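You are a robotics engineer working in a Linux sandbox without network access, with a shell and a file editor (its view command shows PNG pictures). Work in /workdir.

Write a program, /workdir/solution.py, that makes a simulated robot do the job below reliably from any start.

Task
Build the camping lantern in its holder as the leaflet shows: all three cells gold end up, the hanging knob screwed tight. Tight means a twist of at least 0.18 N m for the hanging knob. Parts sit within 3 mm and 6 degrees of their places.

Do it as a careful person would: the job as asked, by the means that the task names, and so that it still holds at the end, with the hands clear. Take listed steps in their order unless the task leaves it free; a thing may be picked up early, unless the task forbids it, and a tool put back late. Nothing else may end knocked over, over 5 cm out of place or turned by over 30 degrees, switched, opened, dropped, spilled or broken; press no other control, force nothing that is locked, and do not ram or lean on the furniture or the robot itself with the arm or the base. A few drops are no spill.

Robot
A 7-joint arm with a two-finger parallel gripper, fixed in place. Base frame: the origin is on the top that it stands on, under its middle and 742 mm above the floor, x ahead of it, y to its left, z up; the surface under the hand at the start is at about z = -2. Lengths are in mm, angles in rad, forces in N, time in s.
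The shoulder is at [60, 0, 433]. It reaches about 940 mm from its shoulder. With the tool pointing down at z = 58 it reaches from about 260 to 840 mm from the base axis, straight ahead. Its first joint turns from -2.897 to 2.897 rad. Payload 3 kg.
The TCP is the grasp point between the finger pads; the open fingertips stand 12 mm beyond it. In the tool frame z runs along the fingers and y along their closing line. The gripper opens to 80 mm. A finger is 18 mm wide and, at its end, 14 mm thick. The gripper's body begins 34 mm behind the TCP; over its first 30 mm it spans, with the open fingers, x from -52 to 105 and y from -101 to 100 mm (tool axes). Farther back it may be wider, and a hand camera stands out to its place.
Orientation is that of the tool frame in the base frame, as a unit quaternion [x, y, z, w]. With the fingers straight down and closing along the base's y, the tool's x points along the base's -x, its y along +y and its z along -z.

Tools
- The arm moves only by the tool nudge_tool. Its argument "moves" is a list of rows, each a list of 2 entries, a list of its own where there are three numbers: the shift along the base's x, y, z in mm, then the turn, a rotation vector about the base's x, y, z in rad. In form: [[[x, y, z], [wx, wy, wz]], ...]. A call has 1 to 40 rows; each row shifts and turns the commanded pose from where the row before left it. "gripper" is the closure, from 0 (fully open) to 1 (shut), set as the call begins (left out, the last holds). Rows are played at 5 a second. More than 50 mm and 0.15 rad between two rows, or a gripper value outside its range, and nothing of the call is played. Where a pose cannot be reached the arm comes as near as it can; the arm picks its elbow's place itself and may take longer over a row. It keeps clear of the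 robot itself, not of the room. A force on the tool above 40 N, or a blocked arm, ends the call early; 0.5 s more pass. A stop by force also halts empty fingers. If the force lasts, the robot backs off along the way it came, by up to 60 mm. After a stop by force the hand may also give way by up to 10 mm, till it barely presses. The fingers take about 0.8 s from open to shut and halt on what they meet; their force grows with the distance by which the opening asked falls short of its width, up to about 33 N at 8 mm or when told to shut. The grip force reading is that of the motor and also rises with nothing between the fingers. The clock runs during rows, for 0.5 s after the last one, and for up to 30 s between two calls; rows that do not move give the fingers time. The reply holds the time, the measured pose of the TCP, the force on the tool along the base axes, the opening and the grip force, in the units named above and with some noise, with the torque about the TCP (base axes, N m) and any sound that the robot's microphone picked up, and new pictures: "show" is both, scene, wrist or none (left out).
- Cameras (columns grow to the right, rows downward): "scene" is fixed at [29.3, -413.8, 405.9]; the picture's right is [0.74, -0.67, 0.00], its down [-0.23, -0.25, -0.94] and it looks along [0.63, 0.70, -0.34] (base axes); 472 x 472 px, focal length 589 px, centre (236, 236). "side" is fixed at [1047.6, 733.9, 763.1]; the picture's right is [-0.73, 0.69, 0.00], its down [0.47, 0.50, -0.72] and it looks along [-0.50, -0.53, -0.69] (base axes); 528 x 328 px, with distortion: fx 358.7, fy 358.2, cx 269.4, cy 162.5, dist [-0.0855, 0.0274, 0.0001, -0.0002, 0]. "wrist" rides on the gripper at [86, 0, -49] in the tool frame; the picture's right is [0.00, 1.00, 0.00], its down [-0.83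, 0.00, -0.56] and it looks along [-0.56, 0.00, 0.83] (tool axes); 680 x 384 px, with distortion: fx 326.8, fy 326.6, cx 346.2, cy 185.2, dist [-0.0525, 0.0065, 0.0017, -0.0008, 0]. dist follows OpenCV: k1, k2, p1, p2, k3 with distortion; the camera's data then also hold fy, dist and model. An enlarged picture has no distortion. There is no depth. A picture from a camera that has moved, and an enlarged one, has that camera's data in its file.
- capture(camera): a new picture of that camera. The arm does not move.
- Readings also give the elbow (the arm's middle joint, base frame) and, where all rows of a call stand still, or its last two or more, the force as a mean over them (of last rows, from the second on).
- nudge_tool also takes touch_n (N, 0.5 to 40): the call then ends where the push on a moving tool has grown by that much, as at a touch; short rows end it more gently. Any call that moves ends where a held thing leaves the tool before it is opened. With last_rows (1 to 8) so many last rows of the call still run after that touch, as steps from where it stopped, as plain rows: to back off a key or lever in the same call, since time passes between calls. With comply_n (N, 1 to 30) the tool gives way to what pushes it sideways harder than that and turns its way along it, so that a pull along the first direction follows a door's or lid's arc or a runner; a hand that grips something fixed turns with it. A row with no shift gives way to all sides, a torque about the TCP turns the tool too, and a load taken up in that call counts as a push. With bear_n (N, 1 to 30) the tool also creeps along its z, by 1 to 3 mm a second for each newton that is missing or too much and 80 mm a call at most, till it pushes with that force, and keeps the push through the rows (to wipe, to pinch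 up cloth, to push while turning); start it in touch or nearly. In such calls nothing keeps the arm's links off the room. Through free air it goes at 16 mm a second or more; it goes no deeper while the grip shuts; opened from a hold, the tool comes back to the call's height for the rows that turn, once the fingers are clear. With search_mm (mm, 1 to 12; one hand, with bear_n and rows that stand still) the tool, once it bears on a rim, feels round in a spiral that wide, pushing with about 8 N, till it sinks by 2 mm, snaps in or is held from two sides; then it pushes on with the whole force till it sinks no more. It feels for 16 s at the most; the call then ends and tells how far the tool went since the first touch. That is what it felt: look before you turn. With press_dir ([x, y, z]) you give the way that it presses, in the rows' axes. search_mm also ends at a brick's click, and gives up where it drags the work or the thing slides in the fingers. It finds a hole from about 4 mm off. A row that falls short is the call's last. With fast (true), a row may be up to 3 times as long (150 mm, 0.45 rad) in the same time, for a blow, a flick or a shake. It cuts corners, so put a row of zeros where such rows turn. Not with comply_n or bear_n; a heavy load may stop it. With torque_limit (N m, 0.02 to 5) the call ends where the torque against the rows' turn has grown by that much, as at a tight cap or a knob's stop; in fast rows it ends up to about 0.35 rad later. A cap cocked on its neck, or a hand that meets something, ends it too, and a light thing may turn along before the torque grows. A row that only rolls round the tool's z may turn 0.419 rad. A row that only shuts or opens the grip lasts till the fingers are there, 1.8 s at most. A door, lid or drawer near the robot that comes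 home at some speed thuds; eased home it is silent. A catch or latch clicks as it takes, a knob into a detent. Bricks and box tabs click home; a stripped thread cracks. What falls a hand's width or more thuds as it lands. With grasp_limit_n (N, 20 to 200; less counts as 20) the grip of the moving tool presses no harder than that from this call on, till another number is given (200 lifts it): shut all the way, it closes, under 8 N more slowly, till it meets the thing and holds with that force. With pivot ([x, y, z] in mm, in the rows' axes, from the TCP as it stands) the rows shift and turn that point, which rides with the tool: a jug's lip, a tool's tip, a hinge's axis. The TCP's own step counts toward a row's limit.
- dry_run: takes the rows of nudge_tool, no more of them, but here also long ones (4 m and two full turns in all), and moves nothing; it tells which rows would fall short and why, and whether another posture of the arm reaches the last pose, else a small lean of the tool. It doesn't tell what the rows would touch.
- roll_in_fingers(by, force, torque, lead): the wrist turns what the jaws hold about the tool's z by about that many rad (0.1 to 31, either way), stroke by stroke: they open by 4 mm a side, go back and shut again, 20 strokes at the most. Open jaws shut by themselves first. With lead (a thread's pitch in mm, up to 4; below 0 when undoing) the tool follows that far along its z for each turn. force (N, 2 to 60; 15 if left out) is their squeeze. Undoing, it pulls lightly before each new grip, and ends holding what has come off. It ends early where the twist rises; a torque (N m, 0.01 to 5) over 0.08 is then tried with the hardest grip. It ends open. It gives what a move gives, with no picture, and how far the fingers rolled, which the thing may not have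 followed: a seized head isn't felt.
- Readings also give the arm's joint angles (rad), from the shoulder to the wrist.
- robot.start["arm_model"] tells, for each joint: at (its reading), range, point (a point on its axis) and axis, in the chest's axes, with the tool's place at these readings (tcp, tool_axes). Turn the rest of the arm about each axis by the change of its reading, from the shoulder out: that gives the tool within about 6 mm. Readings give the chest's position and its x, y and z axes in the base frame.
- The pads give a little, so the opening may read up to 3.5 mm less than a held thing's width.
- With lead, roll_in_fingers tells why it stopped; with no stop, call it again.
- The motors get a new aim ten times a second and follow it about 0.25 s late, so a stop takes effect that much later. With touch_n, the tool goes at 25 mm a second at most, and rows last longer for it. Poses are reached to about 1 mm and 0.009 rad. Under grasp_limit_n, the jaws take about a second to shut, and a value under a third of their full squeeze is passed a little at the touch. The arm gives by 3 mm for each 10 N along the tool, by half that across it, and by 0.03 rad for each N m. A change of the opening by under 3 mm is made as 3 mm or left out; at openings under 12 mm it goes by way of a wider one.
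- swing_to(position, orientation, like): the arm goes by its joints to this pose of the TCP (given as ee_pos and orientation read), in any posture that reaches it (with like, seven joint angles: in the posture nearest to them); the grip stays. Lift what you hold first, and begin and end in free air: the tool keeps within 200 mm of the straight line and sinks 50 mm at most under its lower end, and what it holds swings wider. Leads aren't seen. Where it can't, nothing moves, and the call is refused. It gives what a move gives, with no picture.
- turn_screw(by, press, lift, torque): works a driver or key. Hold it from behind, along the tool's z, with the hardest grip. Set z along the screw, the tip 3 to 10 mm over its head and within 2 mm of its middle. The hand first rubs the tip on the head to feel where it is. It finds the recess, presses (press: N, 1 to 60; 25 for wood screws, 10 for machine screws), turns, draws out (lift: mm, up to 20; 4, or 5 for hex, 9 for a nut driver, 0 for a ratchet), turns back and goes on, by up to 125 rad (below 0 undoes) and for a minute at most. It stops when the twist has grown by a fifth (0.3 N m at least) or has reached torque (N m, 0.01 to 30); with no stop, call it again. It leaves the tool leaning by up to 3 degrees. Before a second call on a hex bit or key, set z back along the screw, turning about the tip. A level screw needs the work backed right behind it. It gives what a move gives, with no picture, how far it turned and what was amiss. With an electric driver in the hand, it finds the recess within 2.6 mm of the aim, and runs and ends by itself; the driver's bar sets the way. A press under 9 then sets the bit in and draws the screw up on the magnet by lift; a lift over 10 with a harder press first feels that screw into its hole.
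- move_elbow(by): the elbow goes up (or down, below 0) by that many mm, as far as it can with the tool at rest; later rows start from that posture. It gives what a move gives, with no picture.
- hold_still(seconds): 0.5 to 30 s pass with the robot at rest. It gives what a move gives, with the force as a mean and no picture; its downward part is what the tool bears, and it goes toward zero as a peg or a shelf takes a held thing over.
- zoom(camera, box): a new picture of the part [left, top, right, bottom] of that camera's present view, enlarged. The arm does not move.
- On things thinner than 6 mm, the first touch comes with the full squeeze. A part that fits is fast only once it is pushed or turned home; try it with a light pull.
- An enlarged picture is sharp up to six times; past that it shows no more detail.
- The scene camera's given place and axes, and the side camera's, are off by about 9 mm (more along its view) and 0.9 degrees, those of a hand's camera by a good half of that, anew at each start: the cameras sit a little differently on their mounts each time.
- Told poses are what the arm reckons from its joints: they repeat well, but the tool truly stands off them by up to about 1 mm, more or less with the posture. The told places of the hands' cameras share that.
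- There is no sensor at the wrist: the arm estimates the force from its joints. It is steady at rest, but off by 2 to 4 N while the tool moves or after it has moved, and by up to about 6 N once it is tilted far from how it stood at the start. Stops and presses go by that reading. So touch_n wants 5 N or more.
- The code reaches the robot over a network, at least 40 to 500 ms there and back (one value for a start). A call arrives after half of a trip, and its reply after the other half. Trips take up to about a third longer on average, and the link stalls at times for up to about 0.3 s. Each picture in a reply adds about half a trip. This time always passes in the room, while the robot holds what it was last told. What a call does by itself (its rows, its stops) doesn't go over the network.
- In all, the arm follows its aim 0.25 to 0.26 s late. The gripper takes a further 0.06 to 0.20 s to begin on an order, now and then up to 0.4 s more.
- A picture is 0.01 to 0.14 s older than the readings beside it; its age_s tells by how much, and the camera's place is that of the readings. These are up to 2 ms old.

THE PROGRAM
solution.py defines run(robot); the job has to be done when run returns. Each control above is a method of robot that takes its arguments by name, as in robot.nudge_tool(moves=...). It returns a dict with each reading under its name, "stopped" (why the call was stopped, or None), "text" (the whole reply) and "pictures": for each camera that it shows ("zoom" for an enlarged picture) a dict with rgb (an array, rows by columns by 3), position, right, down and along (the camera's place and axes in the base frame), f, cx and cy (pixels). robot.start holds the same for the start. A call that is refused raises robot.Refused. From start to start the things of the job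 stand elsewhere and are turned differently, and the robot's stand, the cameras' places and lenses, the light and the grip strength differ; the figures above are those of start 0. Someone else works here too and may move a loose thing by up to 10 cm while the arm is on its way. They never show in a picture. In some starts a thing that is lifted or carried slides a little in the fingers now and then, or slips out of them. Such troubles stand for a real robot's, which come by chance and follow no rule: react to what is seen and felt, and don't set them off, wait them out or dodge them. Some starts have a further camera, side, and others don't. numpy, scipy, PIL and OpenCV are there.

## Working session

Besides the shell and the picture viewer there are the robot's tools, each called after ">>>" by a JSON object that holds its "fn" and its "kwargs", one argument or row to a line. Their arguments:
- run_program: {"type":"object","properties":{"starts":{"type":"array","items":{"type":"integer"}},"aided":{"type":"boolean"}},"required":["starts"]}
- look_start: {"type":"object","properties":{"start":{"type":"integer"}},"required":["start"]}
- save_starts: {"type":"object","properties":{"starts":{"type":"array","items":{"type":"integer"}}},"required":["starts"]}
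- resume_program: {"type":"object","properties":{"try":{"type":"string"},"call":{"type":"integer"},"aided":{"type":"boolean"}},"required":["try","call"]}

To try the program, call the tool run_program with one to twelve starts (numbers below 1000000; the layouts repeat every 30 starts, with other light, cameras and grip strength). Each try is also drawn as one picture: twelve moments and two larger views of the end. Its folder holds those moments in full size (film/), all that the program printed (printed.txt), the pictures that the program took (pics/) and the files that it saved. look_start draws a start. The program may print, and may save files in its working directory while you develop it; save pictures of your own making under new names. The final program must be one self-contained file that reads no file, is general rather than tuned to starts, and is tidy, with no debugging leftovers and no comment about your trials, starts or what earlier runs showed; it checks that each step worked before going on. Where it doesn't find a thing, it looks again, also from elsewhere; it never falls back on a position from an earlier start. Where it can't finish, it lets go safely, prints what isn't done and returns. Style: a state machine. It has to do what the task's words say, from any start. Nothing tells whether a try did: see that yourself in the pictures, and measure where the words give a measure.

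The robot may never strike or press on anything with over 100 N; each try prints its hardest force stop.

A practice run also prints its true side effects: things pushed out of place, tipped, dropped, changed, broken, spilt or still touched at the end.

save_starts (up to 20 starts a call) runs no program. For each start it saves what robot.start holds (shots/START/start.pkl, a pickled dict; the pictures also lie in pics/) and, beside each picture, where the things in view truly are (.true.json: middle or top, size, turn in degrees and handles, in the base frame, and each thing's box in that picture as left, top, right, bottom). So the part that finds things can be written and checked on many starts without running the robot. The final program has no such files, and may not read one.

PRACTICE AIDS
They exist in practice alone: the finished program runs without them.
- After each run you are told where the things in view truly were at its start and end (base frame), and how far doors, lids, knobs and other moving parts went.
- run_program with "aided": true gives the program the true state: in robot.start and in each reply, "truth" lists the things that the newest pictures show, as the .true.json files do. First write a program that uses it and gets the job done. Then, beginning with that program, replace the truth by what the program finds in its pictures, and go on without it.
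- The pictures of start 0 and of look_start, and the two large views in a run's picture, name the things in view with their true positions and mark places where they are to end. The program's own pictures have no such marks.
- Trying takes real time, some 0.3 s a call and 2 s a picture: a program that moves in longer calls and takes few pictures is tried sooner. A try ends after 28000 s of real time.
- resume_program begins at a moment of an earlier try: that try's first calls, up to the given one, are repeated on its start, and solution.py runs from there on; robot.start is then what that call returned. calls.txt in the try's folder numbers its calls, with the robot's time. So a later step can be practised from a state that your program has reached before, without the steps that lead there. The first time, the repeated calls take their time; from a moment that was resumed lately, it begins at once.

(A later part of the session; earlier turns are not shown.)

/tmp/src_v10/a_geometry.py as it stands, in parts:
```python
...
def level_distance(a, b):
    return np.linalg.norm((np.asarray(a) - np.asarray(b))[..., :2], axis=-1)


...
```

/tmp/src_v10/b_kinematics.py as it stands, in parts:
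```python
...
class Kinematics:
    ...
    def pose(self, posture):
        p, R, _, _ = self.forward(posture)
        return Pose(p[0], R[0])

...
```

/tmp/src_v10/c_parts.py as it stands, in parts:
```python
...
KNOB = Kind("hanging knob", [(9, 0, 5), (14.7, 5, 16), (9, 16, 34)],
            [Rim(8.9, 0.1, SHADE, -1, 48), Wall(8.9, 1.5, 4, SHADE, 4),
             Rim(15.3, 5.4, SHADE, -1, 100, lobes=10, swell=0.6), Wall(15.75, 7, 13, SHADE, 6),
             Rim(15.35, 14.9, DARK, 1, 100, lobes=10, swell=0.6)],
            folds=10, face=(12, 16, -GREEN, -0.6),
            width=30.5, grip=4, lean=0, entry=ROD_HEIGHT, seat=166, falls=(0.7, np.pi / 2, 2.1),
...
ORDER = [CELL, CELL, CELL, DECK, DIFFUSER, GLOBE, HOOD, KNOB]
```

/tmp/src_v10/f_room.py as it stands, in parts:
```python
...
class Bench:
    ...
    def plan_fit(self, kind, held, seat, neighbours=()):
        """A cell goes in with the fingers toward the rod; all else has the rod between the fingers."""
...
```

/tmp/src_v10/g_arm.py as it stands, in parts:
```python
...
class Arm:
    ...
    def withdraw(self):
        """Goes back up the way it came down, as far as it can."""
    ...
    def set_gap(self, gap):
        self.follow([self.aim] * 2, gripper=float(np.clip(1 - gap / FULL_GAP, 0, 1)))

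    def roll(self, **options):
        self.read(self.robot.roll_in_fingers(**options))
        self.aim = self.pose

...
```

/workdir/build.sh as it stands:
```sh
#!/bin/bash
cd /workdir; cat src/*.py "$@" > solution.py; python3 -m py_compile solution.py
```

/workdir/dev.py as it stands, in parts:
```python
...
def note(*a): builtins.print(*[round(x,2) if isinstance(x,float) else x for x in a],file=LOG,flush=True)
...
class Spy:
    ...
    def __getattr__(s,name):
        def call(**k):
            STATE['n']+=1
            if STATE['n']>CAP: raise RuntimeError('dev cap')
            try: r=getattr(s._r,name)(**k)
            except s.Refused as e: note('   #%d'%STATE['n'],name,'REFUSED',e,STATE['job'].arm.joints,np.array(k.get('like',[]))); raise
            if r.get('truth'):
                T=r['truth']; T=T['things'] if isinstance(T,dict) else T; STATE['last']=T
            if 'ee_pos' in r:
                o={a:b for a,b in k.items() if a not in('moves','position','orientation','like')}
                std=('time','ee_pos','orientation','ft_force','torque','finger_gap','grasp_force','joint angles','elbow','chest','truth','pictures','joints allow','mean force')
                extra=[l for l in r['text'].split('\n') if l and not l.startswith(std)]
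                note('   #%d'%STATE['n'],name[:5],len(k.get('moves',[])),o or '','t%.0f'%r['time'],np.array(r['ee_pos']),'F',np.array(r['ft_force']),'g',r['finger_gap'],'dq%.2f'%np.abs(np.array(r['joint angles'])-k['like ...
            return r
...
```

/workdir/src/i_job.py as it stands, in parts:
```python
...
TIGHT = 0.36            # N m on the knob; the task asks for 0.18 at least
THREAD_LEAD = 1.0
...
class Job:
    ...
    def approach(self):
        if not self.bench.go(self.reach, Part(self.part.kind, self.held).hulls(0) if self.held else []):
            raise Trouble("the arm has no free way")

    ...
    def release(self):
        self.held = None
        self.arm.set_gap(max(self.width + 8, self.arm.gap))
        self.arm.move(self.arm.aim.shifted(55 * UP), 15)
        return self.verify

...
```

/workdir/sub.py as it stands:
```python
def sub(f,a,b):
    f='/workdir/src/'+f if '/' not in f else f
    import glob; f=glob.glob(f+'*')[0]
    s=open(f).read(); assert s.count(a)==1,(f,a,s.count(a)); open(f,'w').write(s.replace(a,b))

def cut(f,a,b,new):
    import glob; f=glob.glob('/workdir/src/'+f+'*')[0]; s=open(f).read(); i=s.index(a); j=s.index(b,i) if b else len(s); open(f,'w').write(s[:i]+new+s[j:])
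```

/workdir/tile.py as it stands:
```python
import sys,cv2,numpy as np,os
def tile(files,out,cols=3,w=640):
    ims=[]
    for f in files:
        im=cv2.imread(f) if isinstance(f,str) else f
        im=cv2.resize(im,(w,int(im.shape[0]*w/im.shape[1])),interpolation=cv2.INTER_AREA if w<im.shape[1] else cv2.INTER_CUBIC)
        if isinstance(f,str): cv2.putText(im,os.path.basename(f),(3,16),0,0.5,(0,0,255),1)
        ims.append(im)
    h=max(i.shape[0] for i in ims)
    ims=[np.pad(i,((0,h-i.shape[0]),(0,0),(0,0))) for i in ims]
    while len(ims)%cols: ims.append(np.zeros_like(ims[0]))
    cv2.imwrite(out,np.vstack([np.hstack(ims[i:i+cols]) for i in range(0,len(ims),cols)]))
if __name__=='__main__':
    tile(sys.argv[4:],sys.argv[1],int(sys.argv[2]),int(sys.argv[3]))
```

View /tmp/t.png

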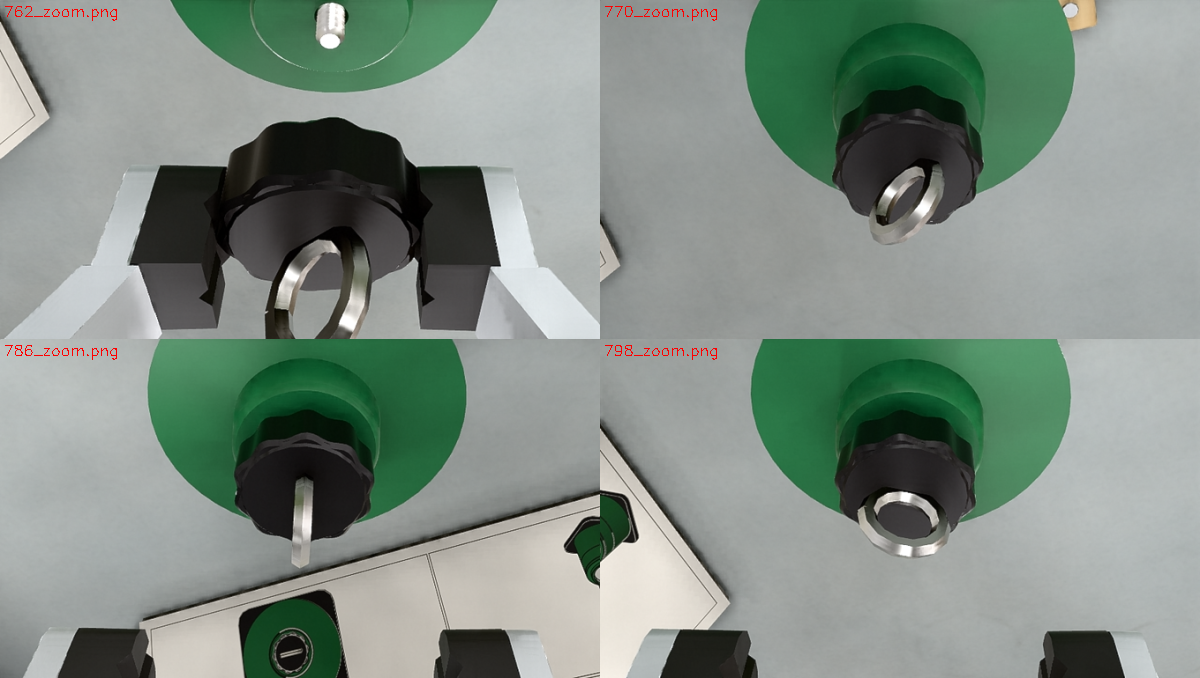

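```bash
cd /workdir && python3 - <<'EOF'
from sub import sub
sub('i_','''        self.tight = False      # whether the knob has taken the full twist
''','''        self.placed = False     # whether it was left there and is still to be checked
        self.tight = False      # whether the knob has taken the full twist
''')
sub('i_','''        """The kind of part that is to go on next."""
        return ORDER[len(self.bench.fitted)]
''','''        """The kind of part that is to go on next; None once all are on."""
        return next(iter(ORDER[len(self.bench.fitted):]), None)
''')
sub('i_','''    def release(self):
        self.held = None
''','''    def release(self):
        self.held, self.placed = None, True
''')
sub('i_','''        note('VERIFY', kind.name, height)
''','''        note('VERIFY', kind.name, height)
        self.placed = False
''')
sub('i_','''        """Turns the knob, from straight above, till it is tight; one that has jammed is backed off first."""
        arm, held = self.arm, KNOB.held(0)
        self.reach = self.bench.plan_fit(KNOB, held, self.part.pose.p)
''','''        """Gives the knob a few turns from straight above; one that has jammed is backed off first.

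        The elbow wanders and the fingers creep down with the strokes, so each round begins with a new approach.
        """
        arm, self.placed = self.arm, True
        self.reach = self.bench.plan_fit(KNOB, KNOB.held(0), self.part.pose.p)
''')
sub('i_','''        if self.tight:
            arm.roll(by=-7, force=30, lead=-THREAD_LEAD)
        self.tight = False
        for _ in range(6):
            arm.roll(by=25, force=20, lead=THREAD_LEAD, torque=TIGHT)
            if "torque asked for" in (arm.stopped or ""):
                self.tight = True
                break
        self.troubles += 2
        return self.release
''','''        jammed, self.tight = self.tight, False
        if jammed:
            arm.roll(by=-7, force=30, lead=-THREAD_LEAD)
        arm.roll(by=25, force=20, lead=THREAD_LEAD, torque=TIGHT)
        self.tight = "torque asked for" in (arm.stopped or "")
        self.troubles += 2 if jammed else 0.5
        return self.release
''')
sub('i_','''        lost, self.held = self.held is not None, None
        if lost:
            self.arm.set_gap(self.width + 8)
        self.arm.withdraw()
        if lost and self.part.kind is self.due and level_distance(self.arm.pose.p, self.seat) < 80:
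            return self.verify
        return self.survey if self.bench.base else self.find_holder
''','''        if self.held:
            self.held = None
            self.placed = self.part.kind is self.due and level_distance(self.arm.pose.p, self.seat) < 80
            self.arm.set_gap(self.width + 8)
        self.arm.withdraw()
        if self.placed:
            return self.verify
        if self.due:
            return self.survey if self.bench.base else self.find_holder
        return None
''')
EOF
sed -i "s/'g',r\['finger_gap'\],/'g',r['finger_gap'],np.array(r['joint angles']) if name=='roll_in_fingers' else '',/" dev.py
: > dev_x.py; ./build.sh dev.py dev_x.py && echo ok
```

```text
ok
```

>>> {"fn": "run_program", "kwargs": {
  "starts": [145,151,128,132,142,153],
  "aided": true
}}

```text
start 145: the program ran to its end; ended at 808 s after 371 calls; force stops 0; side effects: none; picture: runs/053_start145/film.png
truly, at the start (base frame, mm): large cell middle [446.0, 494.0, 19.0], turned -27.0 degrees; large cell middle [92.0, 361.0, 19.0], turned 54.0 degrees; large cell middle [169.0, 288.0, 19.0], turned 170.0 degrees; lamp deck middle [220.0, 547.0, 40.0], turned -64.0 degrees; diffuser tube middle [246.0, 652.0, 28.0], turned 46.0 degrees; lantern globe middle [442.0, 328.0, 29.0], turned -149.0 degrees; lantern hood middle [456.0, 673.0, 4.0], turned -58.0 degrees; hanging knob middle [468.0, 409.0, 11.0], turned 135.0 degrees
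truly, at the end (base frame, mm): large cell middle [219.0, 392.0, 39.0], turned 174.0 degrees; large cell middle [255.0, 385.0, 39.0], turned -69.0 degrees; large cell middle [243.0, 419.0, 39.0], turned 160.0 degrees; lamp deck middle [239.0, 398.0, 94.0], turned -78.0 degrees; diffuser tube middle [240.0, 399.0, 104.0], turned 33.0 degrees; lantern globe middle [239.0, 398.0, 105.0], turned -118.0 degrees; lantern hood middle [239.0, 398.0, 150.0], turned -41.0 degrees; hanging knob middle [239.0, 399.0, 177.0], turned 102.0 degrees; lantern base middle [239.0, 399.0, 88.0], turned 49.0 degrees
The lantern is built.

start 151: the program ran to its end; ended at 2373 s after 526 calls; force stops 0; side effects: none; picture: runs/053_start151/film.png
truly, at the start (base frame, mm): large cell middle [632.0, 253.0, 23.0], turned -58.0 degrees; large cell middle [622.0, 53.0, 23.0], turned -33.0 degrees; large cell middle [675.0, 43.0, 23.0], turned -165.0 degrees; lamp deck middle [820.0, 171.0, 44.0], turned 81.0 degrees; diffuser tube middle [552.0, 48.0, 32.0], turned -33.0 degrees; lantern globe middle [495.0, 266.0, 33.0], turned -128.0 degrees; lantern hood middle [230.0, 268.0, 8.0], turned -18.0 degrees; hanging knob middle [382.0, 235.0, 15.0], turned -47.0 degrees; lantern base middle [529.0, 135.0, 92.0], turned 179.0 degrees; lantern leaflet middle [467.0, -156.0, 131.0], turned 169.0 degrees
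truly, at the end (base frame, mm): large cell middle [547.0, 123.0, 43.0], turned -61.0 degrees; large cell middle [530.0, 156.0, 43.0], turned 45.0 degrees; large cell middle [510.0, 125.0, 43.0], turned 79.0 degrees; lamp deck middle [529.0, 135.0, 98.0], turned 80.0 degrees; diffuser tube middle [528.0, 134.0, 108.0], turned -45.0 degrees; lantern globe middle [529.0, 134.0, 109.0], turned -145.0 degrees; lantern hood middle [529.0, 135.0, 154.0], turned -64.0 degrees; hanging knob middle [529.0, 135.0, 181.0], turned -120.0 degrees; lantern base middle [529.0, 135.0, 92.0], turned 178.0 degrees; lantern leaflet middle [467.0, -156.0, 131.0], turned 169.0 degrees
grip: the cell is no longer where it was
Not done: hanging knob

start 128: the program ran to its end; ended at 797 s after 350 calls; force stops 0; side effects: none; picture: runs/053_start128/film.png
truly, at the start (base frame, mm): large cell middle [251.0, 625.0, 23.0], turned 18.0 degrees; large cell middle [512.0, 550.0, 23.0], turned 131.0 degrees; large cell middle [470.0, 403.0, 23.0], turned -174.0 degrees; lamp deck middle [305.0, 742.0, 44.0], turned 150.0 degrees; diffuser tube middle [195.0, 611.0, 32.0], turned -144.0 degrees; lantern globe middle [354.0, 318.0, 33.0], turned -154.0 degrees; lantern hood middle [209.0, 372.0, 8.0], turned -66.0 degrees; hanging knob middle [173.0, 538.0, 15.0], turned -70.0 degrees; lantern leaflet middle [614.0, 280.0, 131.0], turned -152.0 degrees; lantern base middle [328.0, 463.0, 92.0], turned -142.0 degrees
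truly, at the end (base frame, mm): large cell middle [348.0, 466.0, 43.0], turned 43.0 degrees; large cell middle [321.0, 443.0, 43.0], turned 56.0 degrees; large cell middle [315.0, 479.0, 43.0], turned -135.0 degrees; lamp deck middle [329.0, 463.0, 98.0], turned 136.0 degrees; diffuser tube middle [329.0, 463.0, 108.0], turned -162.0 degrees; lantern globe middle [330.0, 462.0, 109.0], turned -138.0 degrees; lantern hood middle [328.0, 462.0, 154.0], turned -79.0 degrees; hanging knob middle [328.0, 463.0, 181.0], turned -122.0 degrees; lantern base middle [328.0, 463.0, 92.0], turned -141.0 degrees
grip: the lamp deck is no longer where it was
The lantern is built.

start 132: the program ran to its end; ended at 1322 s after 644 calls; force stops 1, the hardest at 40 N; side effects: none; picture: runs/053_start132/film.png
truly, at the start (base frame, mm): large cell middle [442.0, 27.0, 25.0], turned -162.0 degrees; large cell middle [394.0, 274.0, 25.0], turned -31.0 degrees; large cell middle [417.0, 127.0, 25.0], turned -21.0 degrees; lamp deck middle [318.0, 274.0, 45.0], turned 91.0 degrees; diffuser tube middle [811.0, -69.0, 33.0], turned 112.0 degrees; lantern globe middle [684.0, 245.0, 35.0], turned -92.0 degrees; lantern hood middle [866.0, 141.0, 10.0], turned -34.0 degrees; hanging knob middle [815.0, 20.0, 17.0], turned -29.0 degrees; lantern base middle [570.0, 130.0, 93.0], turned -4.0 degrees; lantern leaflet middle [666.0, 422.0, 133.0], turned -7.0 degrees
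truly, at the end (base frame, mm): large cell middle [552.0, 142.0, 45.0], turned 33.0 degrees; large cell middle [569.0, 110.0, 45.0], turned -80.0 degrees; large cell middle [589.0, 140.0, 45.0], turned 72.0 degrees; lamp deck middle [570.0, 131.0, 99.0], turned 61.0 degrees; diffuser tube middle [570.0, 131.0, 109.0], turned 127.0 degrees; lantern globe middle [571.0, 131.0, 111.0], turned -107.0 degrees; lantern hood middle [570.0, 131.0, 156.0], turned 86.0 degrees; hanging knob middle [570.0, 130.0, 183.0], turned 91.0 degrees; lantern base middle [570.0, 130.0, 93.0], turned -3.0 degrees; lantern leaflet middle [666.0, 422.0, 133.0], turned -7.0 degrees
verify: the hanging knob is not in its place
grip: the fingers did not meet the hanging knob as they should
grip: the fingers did not meet the hanging knob as they should
grip: the fingers did not meet the hanging knob as they should
grip: the fingers did not meet the hanging knob as they should
grip: the fingers did not meet the hanging knob as they should
The lantern is built.

start 142: the program ran to its end; ended at 1277 s after 655 calls; force stops 0; side effects: none; picture: runs/053_start142/film.png
truly, at the start (base frame, mm): large cell middle [296.0, -569.0, 18.0], turned 175.0 degrees; large cell middle [342.0, -761.0, 18.0], turned -164.0 degrees; large cell middle [94.0, -349.0, 18.0], turned -178.0 degrees; lamp deck middle [20.0, -785.0, 39.0], turned -14.0 degrees; diffuser tube middle [357.0, -326.0, 27.0], turned 168.0 degrees; lantern globe middle [163.0, -365.0, 28.0], turned 147.0 degrees; lantern hood middle [159.0, -205.0, 3.0], turned 75.0 degrees; hanging knob middle [240.0, -348.0, 10.0], turned 0.0 degrees; lantern base middle [172.0, -502.0, 87.0], turned 88.0 degrees
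truly, at the end (base frame, mm): large cell middle [162.0, -483.0, 38.0], turned 56.0 degrees; large cell middle [161.0, -520.0, 38.0], turned -47.0 degrees; large cell middle [194.0, -503.0, 38.0], turned 9.0 degrees; lamp deck middle [173.0, -502.0, 93.0], turned 1.0 degrees; diffuser tube middle [173.0, -503.0, 103.0], turned 139.0 degrees; lantern globe middle [173.0, -503.0, 104.0], turned 149.0 degrees; lantern hood middle [173.0, -503.0, 149.0], turned 119.0 degrees; hanging knob middle [172.0, -502.0, 176.0], turned -42.0 degrees; lantern base middle [172.0, -502.0, 87.0], turned 87.0 degrees; lantern leaflet middle [-80.0, -440.0, 126.0], turned 77.0 degrees
grip: the way up ended early (stopped in row 5: the held thing left the tool; the commanded pose is now the measured one)
grip: the way up ended early (stopped in row 7: the held thing left the tool; the commanded pose is now the measured one)
grip: the cell is no longer where it was
grip: the way up ended early (stopped in row 7: the held thing left the tool; the commanded pose is now the measured one)
grip: the way up ended early (stopped in row 4: the held thing left the tool; the commanded pose is now the measured one)
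The lantern is built.

start 153: the program ran to its end; ended at 977 s after 441 calls; force stops 0; side effects: none; picture: runs/053_start153/film.png
truly, at the start (base frame, mm): large cell middle [213.0, 532.0, 24.0], turned -5.0 degrees; large cell middle [123.0, 324.0, 24.0], turned 30.0 degrees; large cell middle [28.0, 431.0, 24.0], turned -59.0 degrees; lamp deck middle [-150.0, 330.0, 44.0], turned 175.0 degrees; diffuser tube middle [243.0, 641.0, 33.0], turned -21.0 degrees; lantern globe middle [3.0, 333.0, 34.0], turned 148.0 degrees; lantern hood middle [-17.0, 705.0, 9.0], turned -160.0 degrees; hanging knob middle [218.0, 796.0, 16.0], turned -14.0 degrees; lantern base middle [74.0, 545.0, 93.0], turned 88.0 degrees
truly, at the end (base frame, mm): large cell middle [64.0, 564.0, 44.0], turned 127.0 degrees; large cell middle [63.0, 527.0, 44.0], turned -86.0 degrees; large cell middle [95.0, 544.0, 44.0], turned -56.0 degrees; lamp deck middle [73.0, 545.0, 98.0], turned -134.0 degrees; diffuser tube middle [73.0, 545.0, 109.0], turned -4.0 degrees; lantern globe middle [73.0, 545.0, 110.0], turned 135.0 degrees; lantern hood middle [74.0, 545.0, 155.0], turned -158.0 degrees; hanging knob middle [74.0, 545.0, 182.0], turned 56.0 degrees; lantern base middle [74.0, 545.0, 93.0], turned 89.0 degrees; lantern leaflet middle [-198.0, 631.0, 132.0], turned 87.0 degrees
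grip: the way up ended early (stopped in row 4: the held thing left the tool; the commanded pose is now the measured one)
The lantern is built.
```

```bash
cd /workdir && for s in 151 145 128 142 153; do echo == $s; grep -E "roll_|VERIFY hanging" runs/053_start$s/log.txt | sed -E "s/\{'by': 25.*0.36\}//" | cut -c1-230 | head -24; done
```

```text
== 151
VERIFY hanging knob 5.6
   #349 roll_ 0  t699 [528.6 136.4 181.7] F [-0.7 -1.2  0. ] g 45.9 [ 0.99  0.4  -0.64  2.4   0.55  0.49  2.07]  fingers rolled: 17.628 | strokes: 7
VERIFY hanging knob 2.38
   #357 roll_ 0  t775 [528.4 136.6 178.6] F [-0.1 -0.1  0.2] g 46.9 [ 0.84  0.37 -0.5   2.41  0.43  0.45  2.07]  fingers rolled: 16.755 | strokes: 6
VERIFY hanging knob -0.39
   #365 roll_ 0  t860 [528.5 135.7 179.3] F [-1.1 -0.3 -0.7] g 46.8 [ 0.82  0.36 -0.48  2.42  0.41  0.43  2.07]  fingers rolled: 16.755 | strokes: 6
VERIFY hanging knob -1.45
   #373 roll_ 0  t933 [528.1 135.8 177.5] F [-0.6 -1.3 -0.1] g 47.4 [ 0.8   0.36 -0.46  2.42  0.39  0.43  2.07]  fingers rolled: 13.614 | strokes: 5
VERIFY hanging knob -1.26
   #381 roll_ 0  t1008 [528.4 136.5 178.2] F [-0.3 -1.4 -0.4] g 47.4 [ 0.79  0.36 -0.45  2.42  0.38  0.43  2.09]  fingers rolled: 13.614 | strokes: 5
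VERIFY hanging knob -1.28
   #389 roll_ 0  t1083 [528.6 136.9 178.7] F [-0.4 -0.6 -0.1] g 47.1 [ 0.81  0.36 -0.48  2.42  0.39  0.43  2.08]  fingers rolled: 13.614 | strokes: 5
VERIFY hanging knob -1.18
   #397 roll_ 0  t1158 [528.  136.3 178.8] F [-1.1 -0.6 -0.6] g 46.9 [ 0.8   0.36 -0.47  2.42  0.39  0.43  2.08]  fingers rolled: 13.614 | strokes: 5
VERIFY hanging knob -0.96
   #405 roll_ 0  t1234 [528.1 135.9 177.8] F [-1.  -1.  -0.5] g 46.9 [ 0.81  0.36 -0.47  2.42  0.4   0.43  2.07]  fingers rolled: 13.614 | strokes: 5
VERIFY hanging knob -1.22
   #413 roll_ 0  t1309 [528.3 136.4 177.9] F [-0.5 -1.1  0.4] g 46.9 [ 0.84  0.37 -0.5   2.42  0.42  0.43  2.07]  fingers rolled: 13.614 | strokes: 5
VERIFY hanging knob -1.1
   #421 roll_ 0  t1394 [528.2 136.2 177.6] F [-0.4 -1.1 -1.3] g 45.9 [ 0.8   0.36 -0.46  2.42  0.39  0.43  2.09]  fingers rolled: 13.631 | strokes: 7
VERIFY hanging knob -0.98
   #429 roll_ 0  t1478 [527.6 135.2 178.3] F [-0.7 -1.3 -0.7] g 45.9 [ 0.92  0.38 -0.57  2.42  0.51  0.44  2.07]  fingers rolled: 13.631 | strokes: 6
VERIFY hanging knob -0.86
   #437 roll_ 0  t1555 [529.3 136.9 178.9] F [-1.1 -1.3 -0.8] g 46.1 [ 0.84  0.37 -0.5   2.41  0.41  0.44  2.09]  fingers rolled: 13.614 | strokes: 5
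== 145
VERIFY hanging knob 6.27
   #349 roll_ 0  t698 [239.1 399.4 179.1] F [0.9 0.1 0.7] g 45.8 [ 1.75  0.26 -0.53  2.59  0.42  0.35  2.06]  fingers rolled: 21.118 | strokes: 7
VERIFY hanging knob 2.79
   #358 roll_ 0  t774 [239.1 399.  176.7] F [ 0.  -0.7 -0.8] g 46.9 [ 1.53  0.24 -0.34  2.6   0.28  0.33  2.09]  fingers rolled: 16.581 | strokes: 6
VERIFY hanging knob 0.04
   #366 roll_ 0  t801 [238.8 398.7 176.2] F [ 0.4 -0.1 -0.3] g 46.8 [ 1.23  0.23 -0.07  2.6   0.04  0.31  1.18]  fingers rolled: 0.559 | strokes: 2 | stopped: the twist at the wrist rose to the torque asked for
VERIFY hanging knob 0.34
== 128
VERIFY hanging knob 5.39
   #329 roll_ 0  t653 [327.2 463.4 184.9] F [ 1.4 -0.1  1.4] g 46.7 [ 1.57  0.45 -0.49  2.26  0.42  0.52  2.08]  fingers rolled: 16.755 | strokes: 6
VERIFY hanging knob 2.19
   #337 roll_ 0  t731 [327.2 463.4 181.9] F [ 1.6 -1.4  0.3] g 47.6 [ 1.66  0.48 -0.57  2.24  0.54  0.55  2.07]  fingers rolled: 16.581 | strokes: 6
VERIFY hanging knob -0.71
   #345 roll_ 0  t789 [327.3 462.9 181. ] F [1.1 0.2 0.5] g 46.4 [ 0.89  0.4   0.14  2.27 -0.13  0.48 -0.67]  fingers rolled: 4.538 | strokes: 5 | stopped: the twist at the wrist rose to the torque asked for
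VERIFY hanging knob -0.73
== 142
VERIFY hanging knob 5.43
   #634 roll_ 0  t1147 [ 172.  -502.9  178. ] F [-0.3 -0.1 -1.1] g 47.1 [-0.48  0.55 -0.81  2.29  0.76  0.59  1.88]  fingers rolled: 17.628 | strokes: 7
VERIFY hanging knob 2.57
   #642 roll_ 0  t1222 [ 172.6 -502.7  174.5] F [ 0.6  0.4 -1.5] g 47.1 [-0.49  0.56 -0.79  2.29  0.77  0.57  1.89]  fingers rolled: 16.581 | strokes: 6
VERIFY hanging knob -0.23
   #650 roll_ 0  t1270 [ 172.7 -502.5  173.3] F [ 0.6  0.3 -1.5] g 47.1 [-1.2   0.38 -0.13  2.33  0.12  0.43 -0.39]  fingers rolled: 4.084 | strokes: 4 | stopped: the twist at the wrist rose to the torque asked for
VERIFY hanging knob -0.61
== 153
VERIFY hanging knob 5.25
   #420 roll_ 0  t855 [ 74.3 545.  183.3] F [ 0.7 -1.9 -1.2] g 45.9 [ 1.49  0.41  0.05  2.23 -0.02  0.5   2.  ]  fingers rolled: 19.024 | strokes: 7
VERIFY hanging knob 2.22
   #428 roll_ 0  t931 [ 74.6 544.8 181.3] F [-1.2 -1.1 -1.5] g 47.4 [ 1.46  0.42  0.08  2.23 -0.07  0.49  2.05]  fingers rolled: 16.406 | strokes: 6
VERIFY hanging knob -0.8
   #436 roll_ 0  t969 [ 73.9 544.3 179.8] F [ 1.  -1.4 -0.3] g 46.8 [ 1.25  0.44  0.28  2.23 -0.25  0.5   0.48]  fingers rolled: 2.548 | strokes: 3 | stopped: the twist at the wrist rose to the torque asked for
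VERIFY hanging knob -0.67
```

```bash
cd /workdir && n=$(grep -n "CHOOSE hanging" runs/053_start132/log.txt | head -1 | cut -d: -f1); tail -n +$n runs/053_start132/log.txt | grep -vE "route|hold_ " | cut -c1-210 | head -60
```

```text
CHOOSE hanging knob [(0.1, 0)] 1.92 0
STATE inspect
   #304 nudge 2 {'gripper': 0.0} t496 [571.2 129.7 225.1] F [1.1 0.8 0.1] g 80.0   
   #305 swing 0  t499 [771.5  19.6 309.2] F [-1.6 -0.8 -0.6] g 80.0  dq0.00 
STATE grip
GRIP hanging knob [814.79  19.36   0.89] [2.88 0.  ] 0.15 [ 0.03  1.07 -0.    1.18  0.    0.89 -2.85]
   #308 nudge 2 {'gripper': 0.34375} t503 [771.4  19.5 309. ] F [-1.6 -0.7 -0.6] g 52.1   
   #309 swing 0  t505 [814.4  18.8 126.9] F [ 0.2 -0.2  1. ] g 52.1  dq0.00 
   #310 nudge 13 {'touch_n': 8} t508 [814.5  18.9  68.7] F [-0.5  0.4  1.1] g 52.1   
  see 312 hanging knob [815.32  18.99   0.89] d(fwd,left,up) [-0.61  0.22  0.  ] tilt [0. 0.] m1.00 s1.00
   #313 nudge 4 {'touch_n': 8} t511 [814.8  18.7  54.4] F [ 0.5 -0.8  0.5] g 52.1   
   #314 nudge 9 {'touch_n': 8} t514 [814.7  19.   16.2] F [0.1 0.7 1.3] g 52.1   
   #315 nudge 2 {'gripper': 0.66875} t516 [814.7  18.9  16.2] F [0.  0.8 1.4] g 29.8   
   #316 nudge 6  t518 [814.1  19.3 126. ] F [1.2 0.8 0. ] g 29.8   
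  hold steady 0.64
  hold slid 0.66
  hold slid 0.72
  see 319 hanging knob [815.11  18.97 111.75] d(fwd,left,up) [-0.31  0.3   0.4 ] tilt [0.05 0.09] m0.64 s0.56
STATE carry
FIT hanging knob 2.23 0 [ 0.25  0.28  0.    2.31 -0.    0.54 -2.89]
   #320 swing 0  t524 [568.7 130.5 221.1] F [ 1.2 -0.1  1.1] g 29.8  dq0.03 
  hold steady 0.66
  hold slid 0.71
  hold slid 0.76
  see 323 hanging knob [574.6  130.05 208.1 ] d(fwd,left,up) [-4.52  0.62  2.49] tilt [ 3.93 -1.55] m0.76 s0.54
STATE carry
FIT hanging knob 3.43 0 [ 0.24  0.3   0.01  2.28  0.07  0.62 -2.96]
   #324 swing 0  t528 [565.3 130.5 218.7] F [0.1 0.7 0.1] g 29.8  dq0.01 
  hold steady 0.74
  hold slid 0.73
  see 326 hanging knob [569.68 130.   205.33] d(fwd,left,up) [ 0.58  0.21 -0.45] tilt [-0.06  0.12] m0.74 s0.55
STATE insert
   #327 nudge 3  t531 [566.4 130.2 205.5] F [-0.2  2.2 -0.2] g 29.8   
   #328 nudge 4 {'touch_n': 7} t533 [565.7 130.6 194.3] F [-0.4  1.3 -0.8] g 29.8   
   #329 nudge 8 {'touch_n': 6} t534 [566.2 130.9 191.6] F [-1.4 -0.5  0.7] g 29.8   stopped in row 3: touch
  DOWN hanging knob [ 0.04  0.52 11.48]
   #330 nudge 7 {'touch_n': 6} t535 [566.5 130.8 191.5] F [-1.2 -0.6  1.1] g 29.8   stopped in row 3: touch
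  DOWN hanging knob [ 0.34  0.42 11.38]
   #331 nudge 3 {'bear_n': 8, 'search_mm': 3, 'press_dir': [0, 0, -1]} t552 [566.7 131.6 192. ] F [ 0.8 -4.1  8.1] g 29.8   the tool went since the first touch: [-0.3, 1.1, 0.2]
  SEARCH hanging knob [ 0.67  1.03 11.92]
   #332 nudge 2  t554 [564.6 133.3 193.7] F [ 0.4  0.3 -0.7] g 29.8   
  hold steady 0.64
  hold slid 0.70
  hold slid 0.68
  see 334 hanging knob [568.55 132.76 180.42] d(fwd,left,up) [0.17 0.27 0.13] tilt [-0.38 -0.63] m0.64 s0.54
   #335 nudge 2 {'touch_n': 7} t557 [564.2 132.4 191.6] F [0.9 0.5 0.7] g 29.8   stopped in row 2: touch
   #336 nudge 8 {'touch_n': 6} t558 [564.4 132.6 191.6] F [-0.2 -0.1  0.4] g 29.8   stopped in row 3: touch
  DOWN hanging knob [-1.85  2.11 11.63]
   #337 nudge 7 {'touch_n': 6} t559 [564.4 132.6 191.6] F [-0.2  0.2  1.2] g 29.8   stopped in row 3: touch
  DOWN hanging knob [-1.85  2.11 11.63]
   #338 nudge 3 {'bear_n': 8, 'search_mm': 3, 'press_dir': [0, 0, -1]} t576 [563.7 135.2 191.3] F [ 1.4 -3.2 10.2] g 29.8   the tool went since the first touch: [-0.9, 2.6, -0.4]
  SEARCH hanging knob [-2.54  4.71 11.33]
   #339 nudge 2  t577 [561.9 135.8 193. ] F [ 1.8 -0.3 -0.9] g 29.8   
  hold steady 0.81
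  hold slid 0.75
  see 341 hanging knob [565.6 135.4 180.2] d(fwd,left,up) [0.25 0.18 0.28] tilt [-0.47 -0.16] m0.81 s0.53
   #342 nudge 3 {'touch_n': 7} t580 [564.1 132.8 191.7] F [ 0.1  0.6 -0.3] g 29.8   stopped in row 3: touch
   #343 nudge 8 {'touch_n': 6} t581 [564.3 132.7 191.7] F [-0.5  0.4 -0.6] g 29.8   stopped in row 2: touch
  DOWN hanging knob [-2.18  2.15 12.02]
   #344 nudge 7 {'touch_n': 6} t583 [564.3 132.6 191.7] F [ 0.8  0.1 -0.1] g 29.8   stopped in row 3: touch
```

```bash
cd /workdir && python3 tile.py /tmp/t.png 2 600 runs/053_start132/m319.jpg runs/053_start132/m323.jpg runs/053_start132/m326.jpg runs/053_start132/m341.jpg; n=$(grep -n "CHOOSE hanging" runs/053_start132/log.txt | head -1 | cut -d: -f1); tail -n +$((n+70)) runs/053_start132/log.txt | grep -E "see|hold s|TROUBLE|GRIP|FOUND|gripper|SETDOWN|other|limit" | cut -c1-190 | head -70
```

```text
   #346 nudge 2 {'gripper': 0.51875} t594 [561.  135.6 186.3] F [-1.2 -0.3  1.5] g 38.8   heard: thud
  see 349 hanging knob [570.71 129.09 167.32] d(fwd,left,up) [-0.65  1.22  0.43] tilt [0. 0.] m0.14 s1.00
  see 352 hanging knob [569.89 129.67 174.76] d(fwd,left,up) [0.18 0.65 7.87] tilt [0. 0.] m0.10 s1.00
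TROUBLE the hanging knob is not in its place
   #353 nudge 2 {'gripper': 0.0} t602 [620.3 130.4 350. ] F [-0.4  1.3 -0.5] g 80.0   
  see 357 hanging knob [ 969.78 -280.77    0.89] d(fwd,left,up) [-2.86  0.86  0.  ] tilt [0. 0.] m0.20 s1.00
  see 358 hanging knob [ 657.43 -259.83    0.89] d(fwd,left,up) [-2.67  0.49  0.  ] tilt [0. 0.] m0.22 s1.00
  see 359 hanging knob [ 778.87 -254.16   15.59] d(fwd,left,up) [3.43 0.36 0.  ] tilt [ 5.32 57.05] m0.22 s1.00
  see 360 hanging knob [ 812.71 -254.96   15.59] d(fwd,left,up) [-3.    0.94  0.  ] tilt [17.36 54.6 ] m0.21 s1.00
  see 361 hanging knob [ 627.98 -243.23   15.59] d(fwd,left,up) [2.25 0.16 0.  ] tilt [14.87 55.33] m0.22 s1.00
  other rests 0.26 -> 0.52 tilt 1.47
  see 362 hanging knob [ 656.85 -244.68   15.59] d(fwd,left,up) [-1.21  0.69  0.  ] tilt [13.82 55.6 ] m0.26 s1.00
  see 366 hanging knob [ 937.55 -280.24    0.89] d(fwd,left,up) [-1.52  2.04  0.  ] tilt [0. 0.] m0.15 s1.00
  see 367 hanging knob [ 748.49 -251.33   15.59] d(fwd,left,up) [ 2.82 -0.03  0.  ] tilt [13.75 55.62] m0.21 s1.00
  see 368 hanging knob [ 779.02 -253.76   15.59] d(fwd,left,up) [0.18 1.26 0.  ] tilt [ 5.65 57.02] m0.22 s1.00
  see 369 hanging knob [ 626.57 -242.32   15.59] d(fwd,left,up) [-2.04  0.85  0.  ] tilt [16.18 54.96] m0.22 s1.00
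  other rests 0.27 -> 0.53 tilt 1.72
  see 370 hanging knob [ 597.84 -240.34   15.59] d(fwd,left,up) [ 1.05 -0.03  0.  ] tilt [15.6  55.13] m0.27 s1.00
  other rests 0.25 -> 0.53 tilt 1.64
  see 374 hanging knob [ 783.36 -267.19    0.89] d(fwd,left,up) [-3.61  0.6   0.  ] tilt [0. 0.] m0.25 s1.00
  see 375 hanging knob [ 938.69 -277.95    0.89] d(fwd,left,up) [-2.85  0.85  0.  ] tilt [0. 0.] m0.20 s1.00
  see 376 hanging knob [ 754.53 -265.16    0.89] d(fwd,left,up) [ 1.64 -0.65  0.  ] tilt [0. 0.] m0.21 s1.00
  see 377 hanging knob [ 908.14 -275.92    0.89] d(fwd,left,up) [ 1.98 -0.76  0.  ] tilt [0. 0.] m0.21 s1.00
  see 378 hanging knob [632.49 185.29   0.89] d(fwd,left,up) [ 2.27 -1.06  0.  ] tilt [0. 0.] m0.24 s1.00
  see 379 hanging knob [ 755.22 -250.57   15.59] d(fwd,left,up) [0.98 0.25 0.  ] tilt [14.64 55.39] m0.21 s1.00
  see 380 hanging knob [ 907.41 -262.13   15.59] d(fwd,left,up) [3.04 0.66 0.  ] tilt [11.01 56.23] m0.20 s1.00
  see 381 hanging knob [ 784.71 -253.14   15.59] d(fwd,left,up) [-3.9  1.9  0. ] tilt [16.99 54.72] m0.23 s1.00
  see 382 hanging knob [ 938.69 -262.75   15.59] d(fwd,left,up) [-3.18  1.17  0.  ] tilt [17.83 54.45] m0.22 s1.00
  other rests 0.53 -> 0.97 tilt 2.20
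  see 388 hanging knob [104.29 311.55  21.45] d(fwd,left,up) [ 8.11 -6.23 20.56] tilt [-40.6   22.51] m0.97 s1.00
FOUND hanging knob [104.29 311.55  21.45] 2.2
   #389 nudge 2 {'gripper': 0.0} t663 [369.6  79.1 402.3] F [ 1.5 -0.2  0.1] g 80.0   
GRIP hanging knob [104.   311.07  21.45] [-1.78  0.18] 10.98 [ 1.45  0.32  0.02  2.63  0.04  0.37 -3.07]
   #393 nudge 2 {'gripper': 0.30000000000000004} t671 [121.4 345.3 302.9] F [ 1.6 -1.1  1.2] g 56.0   
  other rests 0.63 -> 0.87 tilt 2.24
  see 399 hanging knob [103.65 310.39  21.86] d(fwd,left,up) [ 0.74 -0.2   0.41] tilt [  0.31 -44.82] m0.87 s1.00
   #402 nudge 2 {'gripper': 0.625} t691 [ 91.9 314.2  19.4] F [-1.2 -2.1  4.3] g 30.4   stops so far: 1, the hardest at 40 N | stopped in row 1: the force on the tool passed its limit at 40 
TROUBLE the fingers did not meet the hanging knob as they should
   #403 nudge 2 {'gripper': 0.475} t693 [ 91.8 314.4  17.8] F [-1.1 -0.6  1.1] g 42.4   stops so far: 1, the hardest at 40 N
   #405 nudge 2 {'gripper': 0.0} t696 [ 98.3 378.9 128.2] F [-0.7 -0.9 -0.9] g 80.0   stops so far: 1, the hardest at 40 N
  other rests 0.45 -> 0.93 tilt 2.21
  see 410 hanging knob [102.61 310.94  21.56] d(fwd,left,up) [-8.34  3.54 20.67] tilt [ 40.04 -22.8 ] m0.93 s1.00
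FOUND hanging knob [102.61 310.94  21.56] 2.21
   #411 nudge 2 {'gripper': 0.0} t708 [114.9 382.8 404.4] F [-0.3  0.7  0.7] g 80.0   stops so far: 1, the hardest at 40 N
GRIP hanging knob [102.67 312.22  21.56] [-1.79  0.18] 10.96 [ 1.45  0.32  0.02  2.63  0.04  0.37 -3.06]
   #417 nudge 2 {'gripper': 0.30000000000000004} t718 [ 89.7 357.9 302.3] F [ 0.5 -2.5  2. ] g 56.0   stops so far: 1, the hardest at 40 N
  other rests 0.68 -> 0.85 tilt 2.24
  see 423 hanging knob [102.05 311.01  21.93] d(fwd,left,up) [ 1.31 -0.35  0.36] tilt [ -0.2  -44.82] m0.85 s1.00
   #426 nudge 2 {'gripper': 0.625} t739 [ 91.1 313.8  20.5] F [0.2 1.  1.4] g 28.3   stops so far: 1, the hardest at 40 N | stopped in row 1: the held thing left the tool
TROUBLE the fingers did not meet the hanging knob as they should
   #427 nudge 2 {'gripper': 0.475} t740 [ 91.1 313.8  20.4] F [0.  1.  0.6] g 42.4   stops so far: 1, the hardest at 40 N
   #429 nudge 2 {'gripper': 0.0} t744 [ 98.8 379.2 130.6] F [ 0.9 -0.8 -0.6] g 80.0   stops so far: 1, the hardest at 40 N
  other rests 0.47 -> 0.93 tilt 2.21
  see 434 hanging knob [ 99.72 311.67  21.66] d(fwd,left,up) [-8.75  4.31 20.77] tilt [ 38.82 -24.54] m0.93 s1.00
FOUND hanging knob [ 99.72 311.67  21.66] 2.21
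   #435 nudge 2 {'gripper': 0.0} t756 [115.4 383.5 404. ] F [-0.4 -0.2 -0.7] g 80.0   stops so far: 1, the hardest at 40 N
GRIP hanging knob [ 99.85 311.64  21.66] [-1.89  0.18] 10.98 [ 1.44  0.32  0.03  2.63  0.08  0.37 -3.  ]
   #440 nudge 2 {'gripper': 0.30000000000000004} t765 [ 87.  359.  302.8] F [ 1.3 -1.2  1.8] g 56.0   stops so far: 1, the hardest at 40 N
  other rests 0.71 -> 0.87 tilt 2.24
  see 446 hanging knob [ 99.48 310.99  22.01] d(fwd,left,up) [ 0.73 -0.14  0.35] tilt [  3.24 -44.72] m0.87 s1.00
   #449 nudge 2 {'gripper': 0.625} t786 [ 88.3 314.5  20.2] F [-0.8 -2.3  6.8] g 28.3   stops so far: 1, the hardest at 40 N
TROUBLE the fingers did not meet the hanging knob as they should
   #450 nudge 2 {'gripper': 0.475} t788 [ 88.4 314.6  20.6] F [-2.5 -0.7  0.5] g 41.8   stops so far: 1, the hardest at 40 N
   #452 nudge 2 {'gripper': 0.0} t792 [ 98.8 378.7 128.4] F [-1.5 -0.1 -0.2] g 79.8   stops so far: 1, the hardest at 40 N
  other rests 0.46 -> 0.93 tilt 2.21
  see 457 hanging knob [ 98.31 312.02  21.59] d(fwd,left,up) [-8.83  4.56 20.7 ] tilt [ 39.2  -24.16] m0.93 s1.00
FOUND hanging knob [ 98.31 312.02  21.59] 2.21
   #458 nudge 2 {'gripper': 0.0} t804 [115.5 383.2 404. ] F [-0.5 -0.2  0.4] g 79.8   stops so far: 1, the hardest at 40 N
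GRIP hanging knob [ 99.25 313.6   21.59] [-1.76  0.18] 10.96 [ 1.46  0.32  0.02  2.63  0.04  0.38 -3.07]
   #463 nudge 2 {'gripper': 0.30000000000000004} t813 [ 85.2 359.4 302.7] F [ 0.4 -1.2  2.4] g 55.9   stops so far: 1, the hardest at 40 N
```

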